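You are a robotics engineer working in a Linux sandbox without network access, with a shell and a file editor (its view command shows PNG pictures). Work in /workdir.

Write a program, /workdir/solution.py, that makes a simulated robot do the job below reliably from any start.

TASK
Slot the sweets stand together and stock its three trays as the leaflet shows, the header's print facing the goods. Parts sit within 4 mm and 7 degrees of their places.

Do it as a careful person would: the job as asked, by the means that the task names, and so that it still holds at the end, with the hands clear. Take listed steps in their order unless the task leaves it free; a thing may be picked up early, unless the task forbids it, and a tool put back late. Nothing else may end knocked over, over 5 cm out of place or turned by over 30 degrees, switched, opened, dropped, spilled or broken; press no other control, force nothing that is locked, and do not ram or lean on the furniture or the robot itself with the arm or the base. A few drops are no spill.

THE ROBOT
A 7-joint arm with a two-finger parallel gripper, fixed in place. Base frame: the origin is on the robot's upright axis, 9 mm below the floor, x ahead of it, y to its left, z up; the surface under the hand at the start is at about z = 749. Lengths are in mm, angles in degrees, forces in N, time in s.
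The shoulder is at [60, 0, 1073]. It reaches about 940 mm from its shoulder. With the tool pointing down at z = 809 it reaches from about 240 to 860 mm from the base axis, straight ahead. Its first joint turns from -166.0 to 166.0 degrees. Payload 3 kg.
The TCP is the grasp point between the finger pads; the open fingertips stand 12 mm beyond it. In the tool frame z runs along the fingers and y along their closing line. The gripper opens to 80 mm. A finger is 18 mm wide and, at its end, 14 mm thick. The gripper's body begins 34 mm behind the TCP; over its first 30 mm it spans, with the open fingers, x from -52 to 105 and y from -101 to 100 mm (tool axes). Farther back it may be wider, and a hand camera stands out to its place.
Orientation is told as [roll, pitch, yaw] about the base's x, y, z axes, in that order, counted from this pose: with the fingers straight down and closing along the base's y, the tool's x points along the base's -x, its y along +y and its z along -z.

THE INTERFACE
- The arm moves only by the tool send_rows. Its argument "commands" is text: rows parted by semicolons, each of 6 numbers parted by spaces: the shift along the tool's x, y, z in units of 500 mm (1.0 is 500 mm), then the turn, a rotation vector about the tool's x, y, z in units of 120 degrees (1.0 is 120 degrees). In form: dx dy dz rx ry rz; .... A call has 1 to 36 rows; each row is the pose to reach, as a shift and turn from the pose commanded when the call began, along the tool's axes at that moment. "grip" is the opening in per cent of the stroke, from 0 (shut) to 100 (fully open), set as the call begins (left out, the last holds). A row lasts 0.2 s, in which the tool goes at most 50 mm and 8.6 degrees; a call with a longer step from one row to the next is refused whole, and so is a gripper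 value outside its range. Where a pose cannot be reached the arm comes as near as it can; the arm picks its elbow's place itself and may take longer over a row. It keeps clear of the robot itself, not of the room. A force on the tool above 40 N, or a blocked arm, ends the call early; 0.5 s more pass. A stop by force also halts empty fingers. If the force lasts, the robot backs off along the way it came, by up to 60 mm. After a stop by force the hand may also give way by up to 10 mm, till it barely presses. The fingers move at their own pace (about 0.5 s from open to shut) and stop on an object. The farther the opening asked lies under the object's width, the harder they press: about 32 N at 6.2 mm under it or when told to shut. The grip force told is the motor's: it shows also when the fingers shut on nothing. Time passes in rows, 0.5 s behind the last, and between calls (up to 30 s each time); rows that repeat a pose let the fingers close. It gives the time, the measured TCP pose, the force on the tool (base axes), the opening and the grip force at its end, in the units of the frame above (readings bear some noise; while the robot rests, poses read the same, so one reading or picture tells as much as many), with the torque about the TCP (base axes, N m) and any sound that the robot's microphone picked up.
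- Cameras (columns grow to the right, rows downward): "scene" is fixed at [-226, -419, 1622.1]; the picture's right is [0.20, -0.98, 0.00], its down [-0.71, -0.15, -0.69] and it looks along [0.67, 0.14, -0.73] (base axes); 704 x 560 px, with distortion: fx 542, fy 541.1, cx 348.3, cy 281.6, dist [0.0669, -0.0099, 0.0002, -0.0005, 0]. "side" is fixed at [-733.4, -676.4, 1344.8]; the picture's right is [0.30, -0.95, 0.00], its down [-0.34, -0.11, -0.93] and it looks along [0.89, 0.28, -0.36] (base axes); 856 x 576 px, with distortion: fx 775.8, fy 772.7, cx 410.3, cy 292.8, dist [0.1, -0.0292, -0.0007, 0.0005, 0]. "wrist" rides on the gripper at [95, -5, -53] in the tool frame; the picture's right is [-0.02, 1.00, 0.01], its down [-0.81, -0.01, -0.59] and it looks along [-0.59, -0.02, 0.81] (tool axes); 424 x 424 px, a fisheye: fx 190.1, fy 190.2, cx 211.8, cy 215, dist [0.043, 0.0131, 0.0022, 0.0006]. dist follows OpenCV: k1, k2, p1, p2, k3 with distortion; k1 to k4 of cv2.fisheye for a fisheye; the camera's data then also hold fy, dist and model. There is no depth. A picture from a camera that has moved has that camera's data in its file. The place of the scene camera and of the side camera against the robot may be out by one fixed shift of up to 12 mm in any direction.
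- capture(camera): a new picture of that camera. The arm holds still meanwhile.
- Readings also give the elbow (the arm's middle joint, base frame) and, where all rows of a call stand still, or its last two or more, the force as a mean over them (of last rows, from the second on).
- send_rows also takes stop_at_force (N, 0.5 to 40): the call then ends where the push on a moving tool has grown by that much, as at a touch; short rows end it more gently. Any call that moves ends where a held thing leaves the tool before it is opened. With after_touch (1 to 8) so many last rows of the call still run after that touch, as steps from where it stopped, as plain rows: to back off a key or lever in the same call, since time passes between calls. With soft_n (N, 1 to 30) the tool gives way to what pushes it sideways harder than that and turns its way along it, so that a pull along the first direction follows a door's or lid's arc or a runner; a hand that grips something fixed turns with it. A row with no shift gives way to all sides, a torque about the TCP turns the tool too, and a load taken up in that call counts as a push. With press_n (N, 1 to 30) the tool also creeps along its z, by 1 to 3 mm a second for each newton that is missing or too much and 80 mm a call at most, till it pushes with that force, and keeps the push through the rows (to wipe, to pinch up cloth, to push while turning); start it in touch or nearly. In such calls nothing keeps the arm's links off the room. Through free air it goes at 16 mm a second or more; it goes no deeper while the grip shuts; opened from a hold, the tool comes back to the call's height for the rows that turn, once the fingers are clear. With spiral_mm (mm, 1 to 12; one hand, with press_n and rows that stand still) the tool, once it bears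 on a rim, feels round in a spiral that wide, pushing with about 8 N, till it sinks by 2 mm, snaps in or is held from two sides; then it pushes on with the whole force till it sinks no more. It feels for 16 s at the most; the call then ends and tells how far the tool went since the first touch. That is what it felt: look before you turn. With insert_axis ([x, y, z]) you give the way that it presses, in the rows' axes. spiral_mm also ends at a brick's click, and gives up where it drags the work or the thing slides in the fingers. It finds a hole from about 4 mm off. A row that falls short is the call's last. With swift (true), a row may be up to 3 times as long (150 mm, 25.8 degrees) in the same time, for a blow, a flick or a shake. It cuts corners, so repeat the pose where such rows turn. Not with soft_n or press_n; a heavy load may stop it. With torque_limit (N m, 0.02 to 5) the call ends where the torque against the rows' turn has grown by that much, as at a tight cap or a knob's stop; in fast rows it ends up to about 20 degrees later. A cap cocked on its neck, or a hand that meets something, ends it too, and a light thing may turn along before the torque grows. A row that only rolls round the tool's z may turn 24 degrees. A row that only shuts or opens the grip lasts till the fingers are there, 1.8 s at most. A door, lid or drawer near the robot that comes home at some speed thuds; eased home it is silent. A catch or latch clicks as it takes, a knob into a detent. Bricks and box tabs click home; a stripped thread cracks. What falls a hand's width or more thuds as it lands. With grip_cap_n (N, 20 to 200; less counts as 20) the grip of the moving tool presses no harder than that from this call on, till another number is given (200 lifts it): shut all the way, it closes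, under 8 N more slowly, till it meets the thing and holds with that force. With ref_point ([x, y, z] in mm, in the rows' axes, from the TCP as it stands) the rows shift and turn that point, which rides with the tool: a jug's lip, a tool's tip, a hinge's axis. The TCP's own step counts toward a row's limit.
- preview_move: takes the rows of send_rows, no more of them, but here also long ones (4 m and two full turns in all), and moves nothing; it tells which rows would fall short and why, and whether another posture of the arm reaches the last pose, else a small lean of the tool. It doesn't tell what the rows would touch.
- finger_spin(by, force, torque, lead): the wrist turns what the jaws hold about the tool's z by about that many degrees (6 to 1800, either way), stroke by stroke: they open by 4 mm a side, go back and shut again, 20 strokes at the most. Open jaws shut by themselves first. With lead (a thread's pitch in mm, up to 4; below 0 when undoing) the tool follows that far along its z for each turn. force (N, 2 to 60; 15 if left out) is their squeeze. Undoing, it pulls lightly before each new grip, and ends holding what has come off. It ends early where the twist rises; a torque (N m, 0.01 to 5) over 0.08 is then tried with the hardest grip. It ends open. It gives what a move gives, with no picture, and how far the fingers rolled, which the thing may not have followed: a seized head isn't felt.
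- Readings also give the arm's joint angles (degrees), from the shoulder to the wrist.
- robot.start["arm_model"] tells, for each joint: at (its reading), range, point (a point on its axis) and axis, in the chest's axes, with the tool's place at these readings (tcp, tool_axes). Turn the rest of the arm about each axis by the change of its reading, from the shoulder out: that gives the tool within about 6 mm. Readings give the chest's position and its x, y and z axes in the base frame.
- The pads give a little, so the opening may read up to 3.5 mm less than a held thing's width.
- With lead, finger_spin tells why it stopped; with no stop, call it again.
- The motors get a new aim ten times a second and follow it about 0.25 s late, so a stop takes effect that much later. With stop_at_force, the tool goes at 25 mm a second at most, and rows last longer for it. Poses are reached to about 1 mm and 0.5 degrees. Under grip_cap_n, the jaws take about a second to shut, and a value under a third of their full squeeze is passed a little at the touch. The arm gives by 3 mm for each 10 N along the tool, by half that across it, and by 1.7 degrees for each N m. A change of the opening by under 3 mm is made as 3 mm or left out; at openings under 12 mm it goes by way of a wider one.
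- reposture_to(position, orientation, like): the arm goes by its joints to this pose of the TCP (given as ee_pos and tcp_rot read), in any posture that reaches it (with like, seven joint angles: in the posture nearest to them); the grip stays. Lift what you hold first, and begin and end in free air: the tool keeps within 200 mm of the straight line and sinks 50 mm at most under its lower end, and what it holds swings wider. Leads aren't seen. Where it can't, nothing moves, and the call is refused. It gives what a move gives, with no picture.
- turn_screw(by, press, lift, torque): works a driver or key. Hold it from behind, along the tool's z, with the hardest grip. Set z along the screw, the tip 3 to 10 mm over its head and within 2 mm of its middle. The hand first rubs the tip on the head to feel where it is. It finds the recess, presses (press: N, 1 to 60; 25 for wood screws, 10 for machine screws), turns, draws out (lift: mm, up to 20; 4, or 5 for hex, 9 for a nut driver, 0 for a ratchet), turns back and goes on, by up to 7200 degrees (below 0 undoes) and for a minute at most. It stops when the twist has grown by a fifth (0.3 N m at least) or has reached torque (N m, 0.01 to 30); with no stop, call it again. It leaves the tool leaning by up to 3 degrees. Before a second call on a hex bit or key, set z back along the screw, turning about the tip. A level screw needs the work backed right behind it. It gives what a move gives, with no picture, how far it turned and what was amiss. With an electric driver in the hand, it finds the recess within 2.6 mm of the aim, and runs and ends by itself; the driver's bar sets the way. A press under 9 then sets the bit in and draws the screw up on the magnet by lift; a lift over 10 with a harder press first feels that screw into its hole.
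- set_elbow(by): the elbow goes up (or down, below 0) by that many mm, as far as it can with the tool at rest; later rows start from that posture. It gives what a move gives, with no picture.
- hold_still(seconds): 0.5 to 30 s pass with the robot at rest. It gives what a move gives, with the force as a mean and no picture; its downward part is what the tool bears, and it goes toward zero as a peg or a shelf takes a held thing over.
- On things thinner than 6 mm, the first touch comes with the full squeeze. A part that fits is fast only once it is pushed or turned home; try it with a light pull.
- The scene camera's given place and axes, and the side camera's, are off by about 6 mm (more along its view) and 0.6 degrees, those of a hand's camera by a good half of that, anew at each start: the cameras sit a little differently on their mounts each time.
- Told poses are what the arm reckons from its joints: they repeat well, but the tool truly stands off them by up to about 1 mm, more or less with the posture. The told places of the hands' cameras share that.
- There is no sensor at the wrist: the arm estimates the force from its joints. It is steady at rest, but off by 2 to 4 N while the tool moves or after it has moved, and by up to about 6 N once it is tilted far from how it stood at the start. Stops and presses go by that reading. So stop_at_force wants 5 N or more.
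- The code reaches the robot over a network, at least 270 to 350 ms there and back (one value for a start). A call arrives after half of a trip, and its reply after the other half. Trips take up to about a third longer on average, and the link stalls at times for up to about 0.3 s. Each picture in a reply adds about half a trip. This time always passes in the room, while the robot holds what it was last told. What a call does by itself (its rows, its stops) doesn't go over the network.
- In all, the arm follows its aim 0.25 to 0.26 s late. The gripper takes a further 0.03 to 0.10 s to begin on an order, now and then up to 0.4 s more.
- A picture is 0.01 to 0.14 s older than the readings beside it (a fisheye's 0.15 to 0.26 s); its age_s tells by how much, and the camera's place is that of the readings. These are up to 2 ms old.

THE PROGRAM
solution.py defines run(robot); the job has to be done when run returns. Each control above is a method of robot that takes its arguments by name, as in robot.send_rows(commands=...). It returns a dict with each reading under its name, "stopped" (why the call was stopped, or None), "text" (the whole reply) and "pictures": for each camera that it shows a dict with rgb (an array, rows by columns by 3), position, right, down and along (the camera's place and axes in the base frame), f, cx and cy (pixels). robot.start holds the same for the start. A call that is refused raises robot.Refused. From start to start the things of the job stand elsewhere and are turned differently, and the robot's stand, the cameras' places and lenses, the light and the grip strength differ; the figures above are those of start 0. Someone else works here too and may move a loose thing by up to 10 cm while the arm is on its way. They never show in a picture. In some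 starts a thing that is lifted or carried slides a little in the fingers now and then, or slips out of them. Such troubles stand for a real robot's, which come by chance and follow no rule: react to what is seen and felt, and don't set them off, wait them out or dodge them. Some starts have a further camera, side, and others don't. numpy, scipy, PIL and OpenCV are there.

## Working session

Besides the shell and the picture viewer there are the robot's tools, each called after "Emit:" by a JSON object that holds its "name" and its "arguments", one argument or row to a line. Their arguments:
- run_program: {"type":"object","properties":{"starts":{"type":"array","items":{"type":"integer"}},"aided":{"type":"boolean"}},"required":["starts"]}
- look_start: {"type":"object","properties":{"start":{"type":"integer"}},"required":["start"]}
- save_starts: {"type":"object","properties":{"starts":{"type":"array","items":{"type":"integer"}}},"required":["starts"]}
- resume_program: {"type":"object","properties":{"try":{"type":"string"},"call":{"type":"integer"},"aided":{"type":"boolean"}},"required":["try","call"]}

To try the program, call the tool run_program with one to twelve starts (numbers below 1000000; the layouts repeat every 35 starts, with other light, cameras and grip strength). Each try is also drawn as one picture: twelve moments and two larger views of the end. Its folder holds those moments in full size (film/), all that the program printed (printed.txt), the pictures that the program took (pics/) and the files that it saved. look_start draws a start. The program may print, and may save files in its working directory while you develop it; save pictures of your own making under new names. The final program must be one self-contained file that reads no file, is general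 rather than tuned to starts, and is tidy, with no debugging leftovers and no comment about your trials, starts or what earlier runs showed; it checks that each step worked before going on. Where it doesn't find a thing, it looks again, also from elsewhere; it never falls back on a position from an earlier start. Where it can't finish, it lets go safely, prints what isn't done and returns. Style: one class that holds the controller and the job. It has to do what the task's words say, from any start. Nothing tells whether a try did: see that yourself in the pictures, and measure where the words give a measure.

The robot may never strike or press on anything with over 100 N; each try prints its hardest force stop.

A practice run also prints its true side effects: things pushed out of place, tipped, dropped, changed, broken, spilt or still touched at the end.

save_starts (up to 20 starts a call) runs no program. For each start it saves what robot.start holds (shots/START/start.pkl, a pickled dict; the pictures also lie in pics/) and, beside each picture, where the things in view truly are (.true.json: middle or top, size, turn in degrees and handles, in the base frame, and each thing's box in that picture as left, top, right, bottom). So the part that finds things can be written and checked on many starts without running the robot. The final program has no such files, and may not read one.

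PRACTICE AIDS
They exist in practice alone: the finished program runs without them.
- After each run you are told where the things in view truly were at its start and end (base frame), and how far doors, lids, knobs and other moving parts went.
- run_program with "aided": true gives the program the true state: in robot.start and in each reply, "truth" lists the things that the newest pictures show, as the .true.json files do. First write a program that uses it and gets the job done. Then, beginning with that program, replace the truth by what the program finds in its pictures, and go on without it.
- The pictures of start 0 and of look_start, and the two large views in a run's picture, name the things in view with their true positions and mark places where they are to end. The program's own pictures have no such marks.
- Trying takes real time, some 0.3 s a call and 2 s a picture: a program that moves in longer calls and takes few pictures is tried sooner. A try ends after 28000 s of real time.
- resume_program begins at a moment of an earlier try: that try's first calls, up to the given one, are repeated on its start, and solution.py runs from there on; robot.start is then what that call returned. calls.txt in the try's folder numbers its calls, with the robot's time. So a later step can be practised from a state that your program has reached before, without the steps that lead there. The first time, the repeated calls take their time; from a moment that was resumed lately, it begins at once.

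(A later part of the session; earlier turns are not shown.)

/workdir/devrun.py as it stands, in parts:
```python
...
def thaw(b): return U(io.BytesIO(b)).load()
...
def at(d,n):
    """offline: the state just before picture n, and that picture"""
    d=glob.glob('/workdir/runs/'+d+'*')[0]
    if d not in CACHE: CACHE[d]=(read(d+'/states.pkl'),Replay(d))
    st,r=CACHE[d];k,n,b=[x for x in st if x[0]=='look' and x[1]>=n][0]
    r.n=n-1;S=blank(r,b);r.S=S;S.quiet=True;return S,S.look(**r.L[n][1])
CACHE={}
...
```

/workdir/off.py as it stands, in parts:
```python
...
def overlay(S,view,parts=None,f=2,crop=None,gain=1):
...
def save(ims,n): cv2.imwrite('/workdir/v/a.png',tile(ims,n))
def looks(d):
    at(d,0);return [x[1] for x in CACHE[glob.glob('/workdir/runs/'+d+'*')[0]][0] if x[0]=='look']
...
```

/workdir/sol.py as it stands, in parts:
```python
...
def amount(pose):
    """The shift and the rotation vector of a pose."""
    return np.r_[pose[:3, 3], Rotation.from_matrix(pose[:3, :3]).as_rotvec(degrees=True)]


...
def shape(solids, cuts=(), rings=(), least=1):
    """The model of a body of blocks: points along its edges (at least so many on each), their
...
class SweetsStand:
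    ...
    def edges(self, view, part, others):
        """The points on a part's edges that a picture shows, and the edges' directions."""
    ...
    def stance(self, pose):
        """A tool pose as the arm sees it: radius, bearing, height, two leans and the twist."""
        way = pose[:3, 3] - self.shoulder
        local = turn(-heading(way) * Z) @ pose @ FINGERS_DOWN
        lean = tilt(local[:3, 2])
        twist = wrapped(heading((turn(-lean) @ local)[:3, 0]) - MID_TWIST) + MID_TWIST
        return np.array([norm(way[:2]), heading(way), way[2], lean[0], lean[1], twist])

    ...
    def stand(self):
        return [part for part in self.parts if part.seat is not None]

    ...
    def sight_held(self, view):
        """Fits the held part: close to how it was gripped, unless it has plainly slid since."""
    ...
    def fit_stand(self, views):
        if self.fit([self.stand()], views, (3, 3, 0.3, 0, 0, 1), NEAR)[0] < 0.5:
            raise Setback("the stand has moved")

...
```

```bash
cd /workdir && cat devrun.py off.py solution.py ed.py build.sh
```

```text
"""dev harness: logs the calls, traces the fits, keeps checkpoints"""
import sys,pickle,time,traceback,copy,glob,os
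sys.path.insert(0,'/workdir')
import numpy as np,cv2,sol
from sol import *
def show(T): return np.r_[T[:3,3],Rotation.from_matrix(T[:3,:3]).as_euler('xyz',degrees=True)].round(1).tolist()
def strip(r):
    r=dict(r)
    if r.get('pictures'): r['pictures']={k:{**v,'rgb':cv2.imencode('.png',np.asarray(v['rgb']))[1]} for k,v in r['pictures'].items()}
    return r
def dress(r):
    r=dict(r)
    if r.get('pictures'): r['pictures']={k:{**v,'rgb':cv2.imdecode(v['rgb'],1)} for k,v in r['pictures'].items()}
    return r
class Log:
    def __init__(s,r): s.r=r;s.start=r.start;s.Refused=r.Refused;s.f=open('log.pkl','wb');s.n=0;pickle.dump(('start',{},strip(r.start)),s.f)
    def __getattr__(s,m):
        def call(**k):
            o=getattr(s.r,m)(**k);s.n+=1;pickle.dump((m,k,strip(o)),s.f);s.f.flush()
            if m!='capture' and (o['stopped'] and k.get('stop_at_force')!=10 or 'out of reach' in o['text'] or 'sound' in o['text'] or 'spiral_mm' in k):
                print('  !%d'%s.n,o['ft_force'],[l.replace('the force on the tool changed by as much as was asked','F').split('; the commanded')[0] for l in o['text'].split('\n') if l.split(':')[0] not in KNOWN])
            return o
        return call
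KNOWN={'t','ee_pos','tcp_rot','ft_force','ft_torque','width','finger_force','joint angles','elbow','chest position','chest axes',"joints allow a turn about the tool's z of"}
def read(f):
    L=[];f=open(f,'rb')
    try:
        while 1:L.append(pickle.load(f))
    except (EOFError,pickle.UnpicklingError): return L
class End(BaseException):pass
class Replay:
    class Refused(Exception):pass
    def __init__(s,d,n=0): s.L=read(d+'/log.pkl');s.start=dress(s.L[0][2]);s.n=n
    def __getattr__(s,m):
        def call(**k):
            s.n+=1
            if s.n>=len(s.L): raise End
            if m=='capture':
                while s.L[s.n][0]!=m: s.S.reading=s.L[s.n][2];s.n+=1
            elif s.L[s.n][0]=='capture': s.n-=1;return s.S.reading
            return dress(s.L[s.n][2])
        return call
ALL=dict(SHAPES,base=BASE,rack=RACK,leaflet=LEAFLET)
class P(pickle.Pickler):
    def persistent_id(s,o):
        for k,v in ALL.items():
            if o is v: return k
        for k,v in enumerate(TIERS):
            if o is v: return k
class U(pickle.Unpickler):
    def persistent_load(s,k): return TIERS[k] if isinstance(k,int) else ALL[k]
import io
def freeze(o): b=io.BytesIO();P(b).dump(o);return b.getvalue()
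def thaw(b): return U(io.BytesIO(b)).load()
class Dev(SweetsStand):
    quiet=True;store=None
    def state(s): return freeze({k:({a:b for a,b in v.items() if a!='pictures'} if k=='reading' else v) for k,v in s.__dict__.items() if k not in('robot','store')})
    def look(s,*a,**k):
        v=super().look(*a,**k);v.n=s.robot.n
        if s.store: pickle.dump(('look',v.n,s.state()),s.store);s.store.flush()
        return v
    def mark(s,name):
        print('== %s @%d t=%.0f cpu=%.0f'%(name,s.robot.n,s.reading['t'],time.process_time()))
        if s.store: pickle.dump(('mark',s.robot.n,s.state()),s.store);s.store.flush()
    def add_part(s,step):
        s.mark(step[0][0]);super().add_part(step)
    def pick(s,p):
        T=p.part.pose@p.hold
        print('   plan',p.part.name,'cost %.1f open %d/%d rise %.1f'%(p.cost,p.opening-p.width,p.release-p.width,p.rise),show(p.hold@FINGERS_DOWN),s.stance(T).round().tolist());super().pick(p)
    def sight_held(s,v):
        g=s.grip;super().sight_held(v)
        if s.grip is not g: print('   SLID',v.n,amount(s.grip@inv(g)).round(1).tolist())
    def move_aside(s,p,*a):
        o=super().move_aside(p,*a);print('ASIDE',p.name,o);return o
    def unwind(s): print('UNWIND',s.reading['joint angles']);super().unwind()
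    def strays(s,*a):
        g=super().strays(*a)
        if g: print('GONE',[(x[0].name,x[0].pose[:2,3].round().tolist()) for x in g],s.robot.n)
        return g
    def find_loose(s,*a):
        n=len(s.parts);o=super().find_loose(*a)
        if s.area: print('FOUND',o,[(p.name,show(p.pose)) for p in s.parts[n:]])
        return o
    def fit(s,groups,views,*a,**k):
        old=[g[0].pose for g in groups];q=super().fit(groups,views,*a,**k)
        if not s.quiet and sys._getframe(1).f_code.co_name in('fit_stand','sight','pick') and (min(q)<.7 or norm((old[0]-groups[0][0].pose)[:3,3])>1.5):
            print('   fit',sys._getframe(1).f_code.co_name,[v.n for v in views][-3:],'; '.join('%s q%.2f %s'%(g[0].name,x,amount(inv(o)@g[0].pose).round(1).tolist()) for g,o,x in zip(groups,old,q)))
        return q
def blank(robot,st):
    S=Dev.__new__(Dev);S.__init__(Record(start=pickle.load(open('/workdir/shots/0/start.pkl','rb'))));S.__dict__.update(thaw(st));S.robot=robot;return S
def at(d,n):
    """offline: the state just before picture n, and that picture"""
    d=glob.glob('/workdir/runs/'+d+'*')[0]
    if d not in CACHE: CACHE[d]=(read(d+'/states.pkl'),Replay(d))
    st,r=CACHE[d];k,n,b=[x for x in st if x[0]=='look' and x[1]>=n][0]
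    r.n=n-1;S=blank(r,b);r.S=S;S.quiet=True;return S,S.look(**r.L[n][1])
CACHE={}
def begin(robot,resume=None):
    r=Log(robot)
    if resume:
        S=blank(r,[x for x in read('/workdir/runs/%s/states.pkl'%resume[0]) if x[0]=='mark' and x[1]==resume[1]][0][2])
        if 'ee_pos' in robot.start: S.reading=robot.start
    else: S=Dev(r)
    S.store=open('states.pkl','wb');return S
from devrun import *
from common import tile,truth
def overlay(S,view,parts=None,f=2,crop=None,gain=1):
    im=cv2.resize(np.asarray(view.lens['rgb'])[...,::-1],None,fx=f,fy=f,interpolation=cv2.INTER_CUBIC)
    im=np.clip(im*float(gain),0,255).astype(np.uint8)
    for p in (S.parts if parts is None else parts):
        P,_=S.edges(view,p,S.parts)
        for x,y in np.round((S.pixels(view,P)+.5)*f-.5).astype(int): im[y,x]=(0,255,0) if p is not S.held else (255,255,0)
    if crop: im=im[crop[1]*f:crop[3]*f,crop[0]*f:crop[2]*f].copy()
    cv2.putText(im,str(view.n),(0,15),0,.6,(0,255,255),2)
    return im
def save(ims,n): cv2.imwrite('/workdir/v/a.png',tile(ims,n))
def looks(d):
    at(d,0);return [x[1] for x in CACHE[glob.glob('/workdir/runs/'+d+'*')[0]][0] if x[0]=='look']
def peaks(S,v,part,a,b,w,th=6):
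    """edge positions along a line a..b in the part's frame, averaged over +-w"""
    a,b=np.array(a,float),np.array(b,float);n=int(norm(b-a)*20);L=np.linspace(a,b,n);P=L[None]+np.linspace(-1,1,9)[:,None,None]*np.array(w)
    p=sample(v.rgb,S.pixels(v,carried(S.sized(part.pose),P)),cv2.INTER_CUBIC).mean(0)
    from scipy.ndimage import gaussian_filter1d as G;from scipy.signal import find_peaks
    g=norm(G(p,3,axis=0,order=1),axis=1)*20;k=find_peaks(g,height=th*3,distance=14)[0];ax=abs(b-a).argmax()
    return L[k,ax].round(2).tolist()
def zoom(d,n,f=5,w=55):
    S,v=at(d,n);c=S.pixels(v,S.held.pose[None,:3,3])[0].astype(int).clip(w,424-w)
    return overlay(S,v,f=f,crop=(c[0]-w,c[1]-w,c[0]+w,c[1]+w),gain=1.2)
def why(S,p,pose,sel=lambda w:True,play=6):
    R=S.relief(1,p);how=HANDLING[p.shape]
    for w in how.holds:
        for a in list(how.twins)[:2]:
            if not sel(w): continue
            T=pose@turn(a*Z)@S.offset(*w.place)@w.pose;P=S.bulk(T,max(12.5,w.width*S.scale+play))
            c,r=(P[:,:2]+ROOM+.5).astype(int).T;o=R.heights[r,c]-P[:,2]+S.table+1;k=o.argmax()
            print('     ',a,show(w.pose@FINGERS_DOWN)[2:],'strain %.1f'%S.strain(T),S.stance(T).round()[[0,3,4,5]],'lift %.1f'%o[k],carried(inv(T),P[k]).round())
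def track(d,names=('board','tray')):
    """changes of the true places during an aided run"""
    L=read(glob.glob('/workdir/runs/'+d+'*')[0]+'/log.pkl');seen=set()
    for n,(m,k,o) in enumerate(L):
        for t in o.get('truth') or []:
            key=(t['name'],tuple(t['centre']),t['yaw'],t['tilt'],tuple(t['foot_top_z']))
            if key not in seen and any(x in t['name'] for x in names):
                seen.add(key)
                if n>30: print(n,*key)
import sys; sys.path.insert(0,'/workdir')
from devrun import *
def run(robot):
    S=begin(robot)
    sys.stdout=open('out.txt','w',buffering=1)
    try:
        S.survey();S.list_steps();S.quiet=False;S.mark('surveyed')
        S.build();S.mark('DONE')
    except Exception: print('FAILED',traceback.format_exc()[-600:])
def edit(p,*pairs):
    """(old,new) or ((from,upto),new)"""
    p='/workdir/'+p;s=open(p).read()
    for a,b in pairs:
        if isinstance(a,tuple):
            i=s.index(a[0]);j=s.index(a[1],i) if a[1] else len(s);s=s[:i]+b+s[j:]
        else:
            assert a in s,(p,a);s=s.replace(a,b)
    open(p,'w').write(s)
cat /workdir/src/*.py > /workdir/sol.py
```

```bash
cd /workdir && grep -v '^  !' runs/015_start1/out.txt | cut -c1-170 | sed -n '/header/,$p' | grep -v 'sits side\|sits white\|sits black\|sits brown' | head -120
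```

```text
== header @154 t=378 cpu=50
   plan header cost 7.9 open 18/10 rise 0.0 [0.0, 56.9, 86.3, 0.0, 0.0, 90.0] [795.0, 29.0, -239.0, -0.0, 0.0, -100.0]
   fit pick [157] header q0.66 [-0.4, -0.0, 0.0, 0.0, 0.0, -0.2]
   width 3.8 3.8 30.0
   gate [122   0] [0. 0.] True [ 0.4  0.3 -3.8] 1.8
   gate [-122    0] [0. 0.] True [ 0.2  0.2 -5.7] 3.5
   gate [122  25] [0. 0.] True [ 0.6  0.7 -5.7] 3.9
   gate [-122   25] [0. 0.] True [ 0.2 -1.2 -5.8] 3.1
   off [-0.  -5.3  0.8 -0.7 -0.1 -0.2] [-1.6, 2.3, 6.8]
   sits header [1.02 0.31 0.31 0.51] [-0.  -2.5  0. ] [0.  0.1]
== mint pack @180 t=438 cpu=55
   plan mint pack cost 4.4 open 18/10 rise 0.0 [0.0, 0.0, 48.9, 0.0, 0.0, 0.0] [615.0, -36.0, -281.0, -0.0, 0.0, 78.0]
   width 37.1 37.9 17.6
   gate [0 0] [0. 0.] True [-0.3 -1.  -4.5] 0.9
   off [ 1.3 -1.  -0.2  0.1  0.   0. ] [-0.3, 1.6, 1.4]
   sits mint pack [0.96 0.49 0.66 0.71] [ 0.3 -0.6 -0. ] [-0.1 -0. ]
== mint pack @196 t=478 cpu=57
   plan mint pack cost 24.2 open 18/10 rise 0.0 [0.0, 0.0, 61.4, 0.0, -16.0, 90.0] [711.0, 8.0, -269.0, 11.0, 11.0, 135.0]
   width 19.8 20.9 17.5
   SLID 210 [-2.2, 0.0, 1.6, -0.0, 1.3, -0.0]
   gate [0 0] [0. 0.] True [ 0.1  0.4 -5.8] -0.3
   off [ 0.2 -0.1 -1.2 -0.5  0.5  0.2] [-0.9, 0.4, -0.3]
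   sits mint pack [0.96 0.45 0.35 0.64] [ 0.4 -1.1 -0. ] [0.2 0.1]
== lemon pack @215 t=522 cpu=58
   plan lemon pack cost 11.3 open 18/10 rise 3.7 [0.0, 0.0, 54.9, 0.0, 16.0, -90.0] [692.0, -1.0, -275.0, 3.0, 16.0, -12.0]
   width 20.2 20.9 17.5
   SLID 228 [-2.5, 0.1, 0.9, -0.0, 1.0, -0.0]
   gate [0 0] [0. 0.] True [ 0.3  0.2 -3.8] 0.9
   off [-0.  -1.   2.3 -0.2  0.6 -0.2] [-0.9, 1.9, 0.7]
   sits lemon pack [1.06 0.57 0.47 0.53] [-0.6 -1.4 -0. ] [ 0.1 -0.1]
== cherry pack @233 t=564 cpu=59
   plan cherry pack cost 8.8 open 18/10 rise 3.7 [0.0, 0.0, 52.9, 0.0, 0.0, 90.0] [770.0, -30.0, -277.0, -0.0, 0.0, -80.0]
   width 20.2 20.9 17.3
   SLID 243 [-2.7, -0.0, 0.9, 0.0, 0.8, -0.0]
   gate [0 0] [0. 0.] True [-0.   0.4 -4.8] -0.6
   off [-0.2 -0.2  2.1  0.2  0.3 -0. ] [-1.0, 0.7, -0.4]
   sits cherry pack [1.   0.52 0.55 0.69] [-0.3 -1.  -0. ] [0.1 0. ]
== cherry pack @251 t=611 cpu=61
   plan cherry pack cost 14.1 open 6/10 rise 0.0 [0.0, 0.0, 56.9, 0.0, 0.0, -90.0] [516.0, -3.0, -273.0, -0.0, 0.0, 1.0]
   width 20.2 20.9 17.2
   SLID 259 [-1.8, 0.0, 1.4, -0.0, -0.4, 0.0]
   gate [0 0] [0. 0.] True [-0.2  1.3 -5.4] -0.9
   off [-0.9  0.  -1.5  0.1 -0.1 -0.1] [-0.9, 3.6, -0.1]
   sits cherry pack [0.96 0.49 0.51 0.63] [-0.7 -0.2 -0. ] [ 0.1 -0.1]
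== hazelnut tube @267 t=648 cpu=63
   plan hazelnut tube cost 3.7 open 18/10 rise 0.0 [0.0, 0.0, 64.0, 0.0, 0.0, -20.0] [642.0, -21.0, -266.0, -0.0, 0.0, 1.0]
   width 32.3 32.4 18.2
   SLID 278 [-0.7, 0.1, 0.4, -0.0, -0.6, 0.0]
   gate [0 0] [0. 0.] True [ 0.5 -0.2 -5.2] -0.6
   off [ 1.3 -0.7 -0.2 -0.2  0.2  0. ] [0.1, 1.0, 1.5]
   sits hazelnut tube [1.05 0.57 0.66 0.66] [ 0.1 -1.1 -0. ] [ 0.1 -0.1]
== peanut tube @283 t=686 cpu=64
   plan peanut tube cost 12.7 open 18/5 rise 0.0 [0.0, 0.0, 65.2, 0.0, -8.0, -30.0] [747.0, -23.0, -265.0, -1.0, -8.0, -7.0]
   width 32.3 32.4 17.4
   SLID 291 [-1.9, 0.1, 0.2, 0.0, 0.4, 0.0]
   gate [0 0] [0. 0.] True [ 0.8 -0.6 -4.2] 0.0
   off [ 1.9 -1.2  0.2 -0.2 -0.1 -0.1] [-0.5, 0.3, 2.6]
   sits peanut tube [1.06 0.72 0.58 0.63] [ 1.1 -1.3  0. ] [ 0. -0.]
== raisin tube @299 t=728 cpu=68
   plan raisin tube cost 11.5 open 18/10 rise 0.0 [0.0, 0.0, 65.2, 0.0, -8.0, -10.0] [441.0, -10.0, -265.0, 0.0, -8.0, 0.0]
   width 32.3 32.4 18.3
   gate [0 0] [0. 0.] True [ 0.4 -0.1 -5. ] -0.7
   off [ 2.  -1.1  0.1  0.3  0.1 -0.2] [-1.1, 1.5, 4.0]
   sits raisin tube [1.05 0.64 0.67 0.61] [ 1.1 -1.4  0. ] [ 0. -0.]
== peanut tube @315 t=764 cpu=71
   plan peanut tube cost 11.6 open 18/10 rise 0.0 [0.0, 0.0, 65.2, 0.0, -8.0, -10.0] [515.0, -9.0, -265.0, -0.0, -8.0, -1.0]
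   width 32.3 32.4 18.2
   SLID 323 [-1.7, 0.1, 0.4, -0.0, 0.7, 0.0]
   gate [0 0] [0. 0.] True [ 0.1 -0.5 -4.8] -1.1
   off [ 1.5 -1.3 -0.1  0.1 -0.4  0.1] [-0.2, 0.9, 4.8]
   sits peanut tube [1.06 0.66 0.68 0.63] [ 0.3 -1.9 -0. ] [ 0.1 -0.1]
== hazelnut tube @331 t=799 cpu=74
   plan hazelnut tube cost 10.5 open 18/10 rise 1.0 [0.0, 0.0, 64.0, 0.0, 0.0, -20.0] [482.0, -21.0, -266.0, -0.0, 0.0, 1.0]
   width 32.3 32.4 17.8
   gate [0 0] [0. 0.] True [-0.  -0.4 -5.5] -1.5
   off [ 0.3 -1.5 -0.2  0.  -0.4  0. ] [-0.5, 0.6, -0.2]
   sits hazelnut tube [1.06 0.6  0.71 0.68] [-0.2 -1.5  0. ] [-0. -0.]
== rose pack @347 t=837 cpu=77
   plan rose pack cost 12.0 open 18/10 rise 0.0 [0.0, 0.0, 69.8, 0.0, -25.0, 180.0] [716.0, -19.0, -260.0, -1.0, -25.0, -2.0]
   width 47.4 48.3 17.5
   SLID 355 [-1.8, 0.2, 0.6, -0.0, 0.4, 0.0]
   gate [0 0] [0. 0.] False [-0.  -1.3 -0.1] stop
   gate [0 0] [0. 0.] False [0.5 0.2 0.1] stop
   gate [0 0] [-0.7  0.7] False [-0.1  0.2  0. ] stop
   gate [0 0] [ 0.1 -1.4] False [ 1.2 -1.2  0.2] stop
   gate [0 0] [1.1 1.4] True [ 0.8  0.7 -4.1] -3.6
   off [ 1.600e+00 -1.597e+02  2.000e-01  1.000e-01 -1.000e-01  2.000e-01] [-0.3, -0.4, 2.4]
   sits rose pack [1.06 0.59 0.65 0.6 ] [   0.4 -160.    -0. ] [0.  0.1]
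SETBACK the rose pack does not sit right
FOUND True []
== rose pack @383 t=928 cpu=83
   plan rose pack cost 13.3 open 18/10 rise 0.0 [0.0, 0.0, 69.8, 0.0, -25.0, 180.0] [593.0, 9.0, -170.0, -5.0, -24.0, -12.0]
   width 47.4 48.3 16.8
   SLID 391 [-1.5, 0.1, 0.4, 0.0, 0.3, -0.0]
   gate [0 0] [0. 0.] False [ 0.5  0.1 -0.1] stop
   gate [0 0] [0. 0.] False [0.2 0.3 0.2] stop
   gate [0 0] [-0.7  0.7] False [ 0.8  0.4 -0.1] 5.2
   gate [0 0] [ 0.1 -1.4] False [ 0.5 -1.2  0.1] stop
   gate [0 0] [1.1 1.4] False [ 1.2  1.  -0.3] stop
   gate [0 0] [-2.  -0.3] False [-0.9  0.1 -0.2] stop
   gate [0 0] [ 1.9 -1.2] False [ 1.2 -1.  -0.2] stop
   gate [0 0] [-0.6  2.4] False [-0.3  1.6 -0.2] stop
   gate [0 0] [-1.2 -2.3] False [ 0.2 -2.3 -0.6] stop
   SLID 423 [-1.0, 0.1, -0.5, -0.0, 3.1, 0.0]
   gate [0 0] [2.7 1. ] False [2.7 0.9 0.9] stop
   gate [0 0] [-2.8  1.1] False [-2.   0.7  1.3] stop
   gate [0 0] [ 1.3 -2.9] True [ 1.7 -1.8 -5.2] 1.0
   off [ 2.500e+00 -1.624e+02  1.000e+00 -2.000e-01  3.000e-01  1.000e-01] [0.4, 1.3, 3.0]
   sits rose pack [1.08 0.63 0.65 0.57] [   2.  -162.1   -0. ] [-0.   0.1]
SETBACK the rose pack does not sit right
FOUND True []
== rose pack @440 t=1052 cpu=93
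   plan rose pack cost 13.3 open 18/10 rise 0.0 [0.0, 0.0, 69.8, 0.0, -25.0, 180.0] [594.0, 9.0, -170.0, -5.0, -24.0, -11.0]
   width 47.4 48.3 17.3
   SLID 448 [-2.2, 0.2, 1.0, 0.0, 0.1, -0.0]
   gate [0 0] [0. 0.] False [ 0.2  0.6 -0.2] stop
   gate [0 0] [0. 0.] False [ 1.  -0.7 -0.3] stop
   gate [0 0] [-0.7  0.7] False [ 0.1  0.4 -0.1] stop
   gate [0 0] [ 0.1 -1.4] False [-0.2 -0.5 -0.2] stop
   gate [0 0] [1.1 1.4] True [ 1.7  1.3 -4.4] -0.8
```

```bash
cd /workdir && ls runs/015_start1 runs/015_start1/film; ls runs/015_start1/pics | tail -5
```

```text
runs/015_start1:
calls.txt
film
film.png
log.pkl
out.txt
pics
printed.txt
solution.py
states.pkl

runs/015_start1/film:
00_0s.png
01_50s.png
02_103s.png
03_153s.png
04_226s.png
05_285s.png
06_403s.png
07_498s.png
08_692s.png
09_961s.png
10_1067s.png
11_1223s.png
556_wrist.png
559_wrist.json
559_wrist.png
564_wrist.json
564_wrist.png
```

```bash
cd /workdir && cat > t1.py <<'E'
from off import *
d='015_start1'
L=looks(d);print([n for n in L if 350<n<380])
ims=[]
for n in (355,358):
    n=[k for k in L if k>=n][0]
    S,v=at(d,n);S.sight_held(v);S.fit_stand([v])
    ims.append(overlay(S,v,f=4,crop=(110,90,330,330),gain=1.1))
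save(ims,2)
E
python3 t1.py
```

```text
[355, 358, 363, 366, 369, 372, 377, 379]
   SLID 355 [-1.8, 0.2, 0.6, -0.0, 0.4, 0.0]
```

View /workdir/v/a.png

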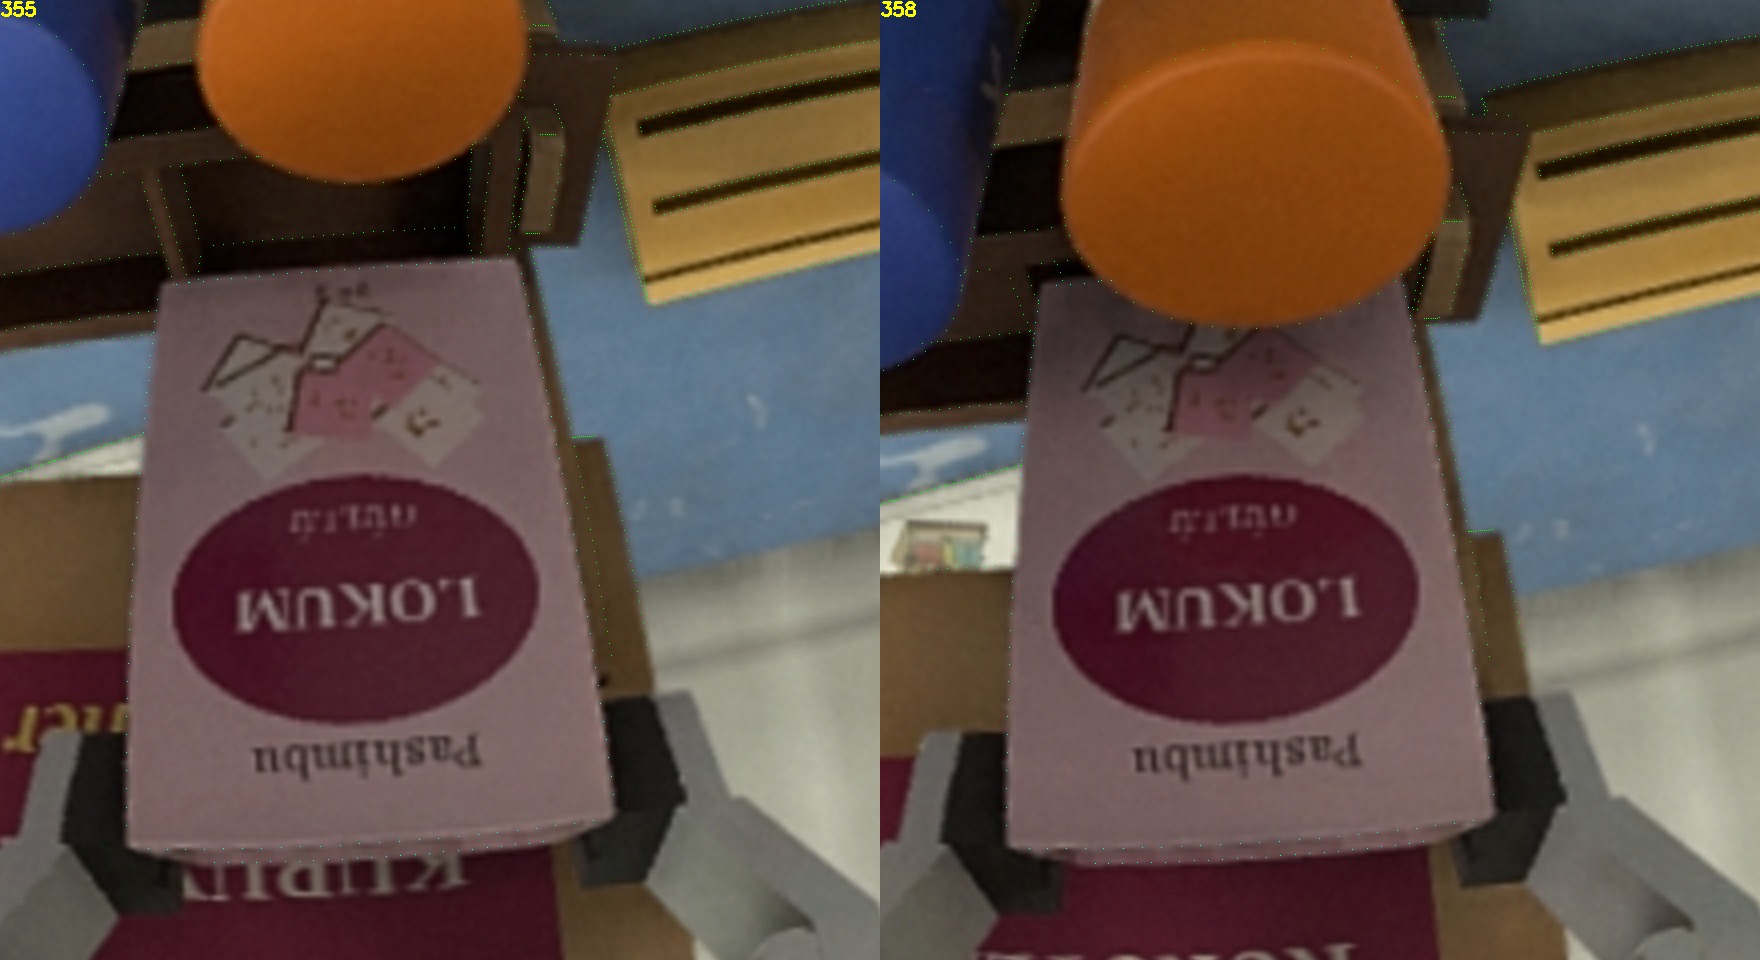

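```bash
cd /workdir && cat common.py | head -30; cat > t1.py <<'E'
from off import *
d='015_start1'
S,v=at(d,355);print(S.scale,S.table,amount(S.mount_error['wrist']).round(2))
L=CACHE[glob.glob('/workdir/runs/'+d+'*')[0]][1].L
seen={}
for m,k,o in L[:40]:
    for t in o.get('truth') or []: seen[t['name']]=t
for n,t in seen.items():
    p=min(thaw([x for x in CACHE[glob.glob('/workdir/runs/'+d+'*')[0]][0] if x[0]=='mark'][0][2])['parts'],key=lambda p:norm(p.pose[:2,3]-t['centre'][:2]))
    print(n,t['size'],(p.shape.size*S.scale).round(1),(p.pose[:2,3]-t['centre'][:2]).round(1),t['foot_top_z'])
E
python3 t1.py
```

```text
import pickle,json,glob,numpy as np,cv2
def truth(i):
    seen={}
    for f in glob.glob(f'/workdir/shots/{i}/pics/*.true.json'):
        for t in json.load(open(f))['things']:
            seen[(t['name'],str(t.get('centre',t.get('top'))))]=t
    return list(seen.values())
def start(i): return pickle.load(open(f'/workdir/shots/{i}/start.pkl','rb'))
def project(c,P):
    P=np.asarray(P,float); d=P-np.asarray(c['position']); x=d@np.asarray(c['right']); y=d@np.asarray(c['down']); z=d@np.asarray(c['along'])
    k=c['dist']
    if c['model']=='fisheye':
        r=np.hypot(x,y)+1e-12; th=np.arctan2(r,z); t2=th*th
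        s=th*(1+t2*(k[0]+t2*(k[1]+t2*(k[2]+t2*k[3]))))/r; u,v=x*s,y*s
    else:
        a,b=x/z,y/z; r2=a*a+b*b; g=1+r2*(k[0]+r2*(k[1]+r2*k[4]))
        u=a*g+2*k[2]*a*b+k[3]*(r2+2*a*a); v=b*g+k[2]*(r2+2*b*b)+2*k[3]*a*b
    return np.stack([c['f']*u+c['cx'],c['fy']*v+c['cy']],-1)
def tile(ims,n):
    ims=list(ims)
    while len(ims)%n: ims.append(np.zeros_like(ims[0]))
    return np.vstack([np.hstack(ims[i:i+n]) for i in range(0,len(ims),n)])
def rz(a):
    a=np.radians(a);c,s=np.cos(a),np.sin(a);return np.array([[c,-s,0],[s,c,0],[0,0,1]])
def rect(c,o,u,v,ur,vr,res=4,grid=10,gain=1):
    us=np.arange(ur[0],ur[1],1/res);vs=np.arange(vr[1],vr[0],-1/res)
    P=np.array(o)+us[None,:,None]*np.array(u)+vs[:,None,None]*np.array(v)
    m=project(c,P).astype(np.float32)
    im=cv2.remap(c['rgb'],m[...,0],m[...,1],cv2.INTER_CUBIC)[...,::-1]
    im=np.clip(im*float(gain),0,255).astype(np.uint8).copy()
0.9479796326332547 742.9101711985251 [-3.37  2.38  5.75 -0.46  0.45 -0.18]
side board [6.0, 171.0, 171.0] [170.6   5.7 170.6] [5.  2.6] [748.0, 919.0]
white stand tray [256.0, 46.0, 20.0] [ 45.5 256.   19.9] [ 0.2 -0.2] [743.0, 763.0]
mint gum pack [38.0, 21.0, 57.0] [20.9 37.9 56.9] [0.  0.4] [743.0, 800.0]
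lemon drop pack [38.0, 21.0, 57.0] [20.9 37.9 56.9] [ 0.5 -0.1] [743.0, 800.0]
cherry drop pack [38.0, 21.0, 57.0] [20.9 37.9 56.9] [-0.8  0.9] [743.0, 800.0]
black stand tray [256.0, 46.0, 20.0] [ 45.5 256.   19.9] [-0.1 -0.2] [743.0, 763.0]
hazelnut tube [32.0, 32.0, 72.0] [32.4 32.4 72. ] [-0.5  0.4] [743.0, 815.0]
peanut tube [32.0, 32.0, 72.0] [32.4 32.4 72. ] [ 0.3 -0. ] [743.0, 815.0]
raisin tube [32.0, 32.0, 72.0] [32.4 32.4 72. ] [-0.1 -0.2] [743.0, 815.0]
brown stand tray [256.0, 46.0, 20.0] [ 45.5 256.   19.9] [0.2 0.7] [743.0, 763.0]
rose delight pack [48.0, 30.0, 71.0] [30.3 48.3 71.1] [-0.3 -0.3] [743.0, 814.0]
```

```bash
cd /workdir && cat > t1.py <<'E'
from off import *
d='015_start4'
L=looks(d);print(L[-6:])
S,v=at(d,L[-1]);S.sight_held(v)
print(sum(len(S.edges(v,p,S.parts)[0]) for p in S.stand()), S.stance(S.tool).round())
save([overlay(S,v,f=2)],1)
E
python3 t1.py; grep -n "plan" runs/015_start4/out.txt | cut -c1-150
```

```text
[106, 112, 114, 117, 119, 124]
0 [ 622.   53. -104.   -2.    1.   45.]
4:   plan side board cost 15.7 open 6/10 rise 0.0 [19.9, 0.0, 83.6, 0.0, -20.0, 0.0] [769.0, 83.0, -238.0, 15.0, -14.0, 47.0]
11:   plan side board cost 16.1 open 11/10 rise 0.0 [19.9, 0.0, 87.6, 0.0, -20.0, 0.0] [795.0, 81.0, -234.0, 15.0, -13.0, 48.0]
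18:   plan white tray cost 5.5 open 6/10 rise 0.0 [0.0, 0.0, 15.0, 0.0, 0.0, 90.0] [642.0, 89.0, -312.0, -0.0, 0.0, 49.0]
27:   plan black tray cost 3.8 open 18/10 rise 0.0 [0.0, 0.0, 15.0, 0.0, 0.0, 90.0] [557.0, 91.0, -312.0, -0.0, 0.0, 43.0]
37:   plan brown tray cost 8.4 open 6/10 rise 0.0 [0.0, 0.0, 15.0, 0.0, 0.0, 90.0] [711.0, 86.0, -312.0, -0.0, 0.0, 48.0]
46:    self.insert(plan, seat)
```

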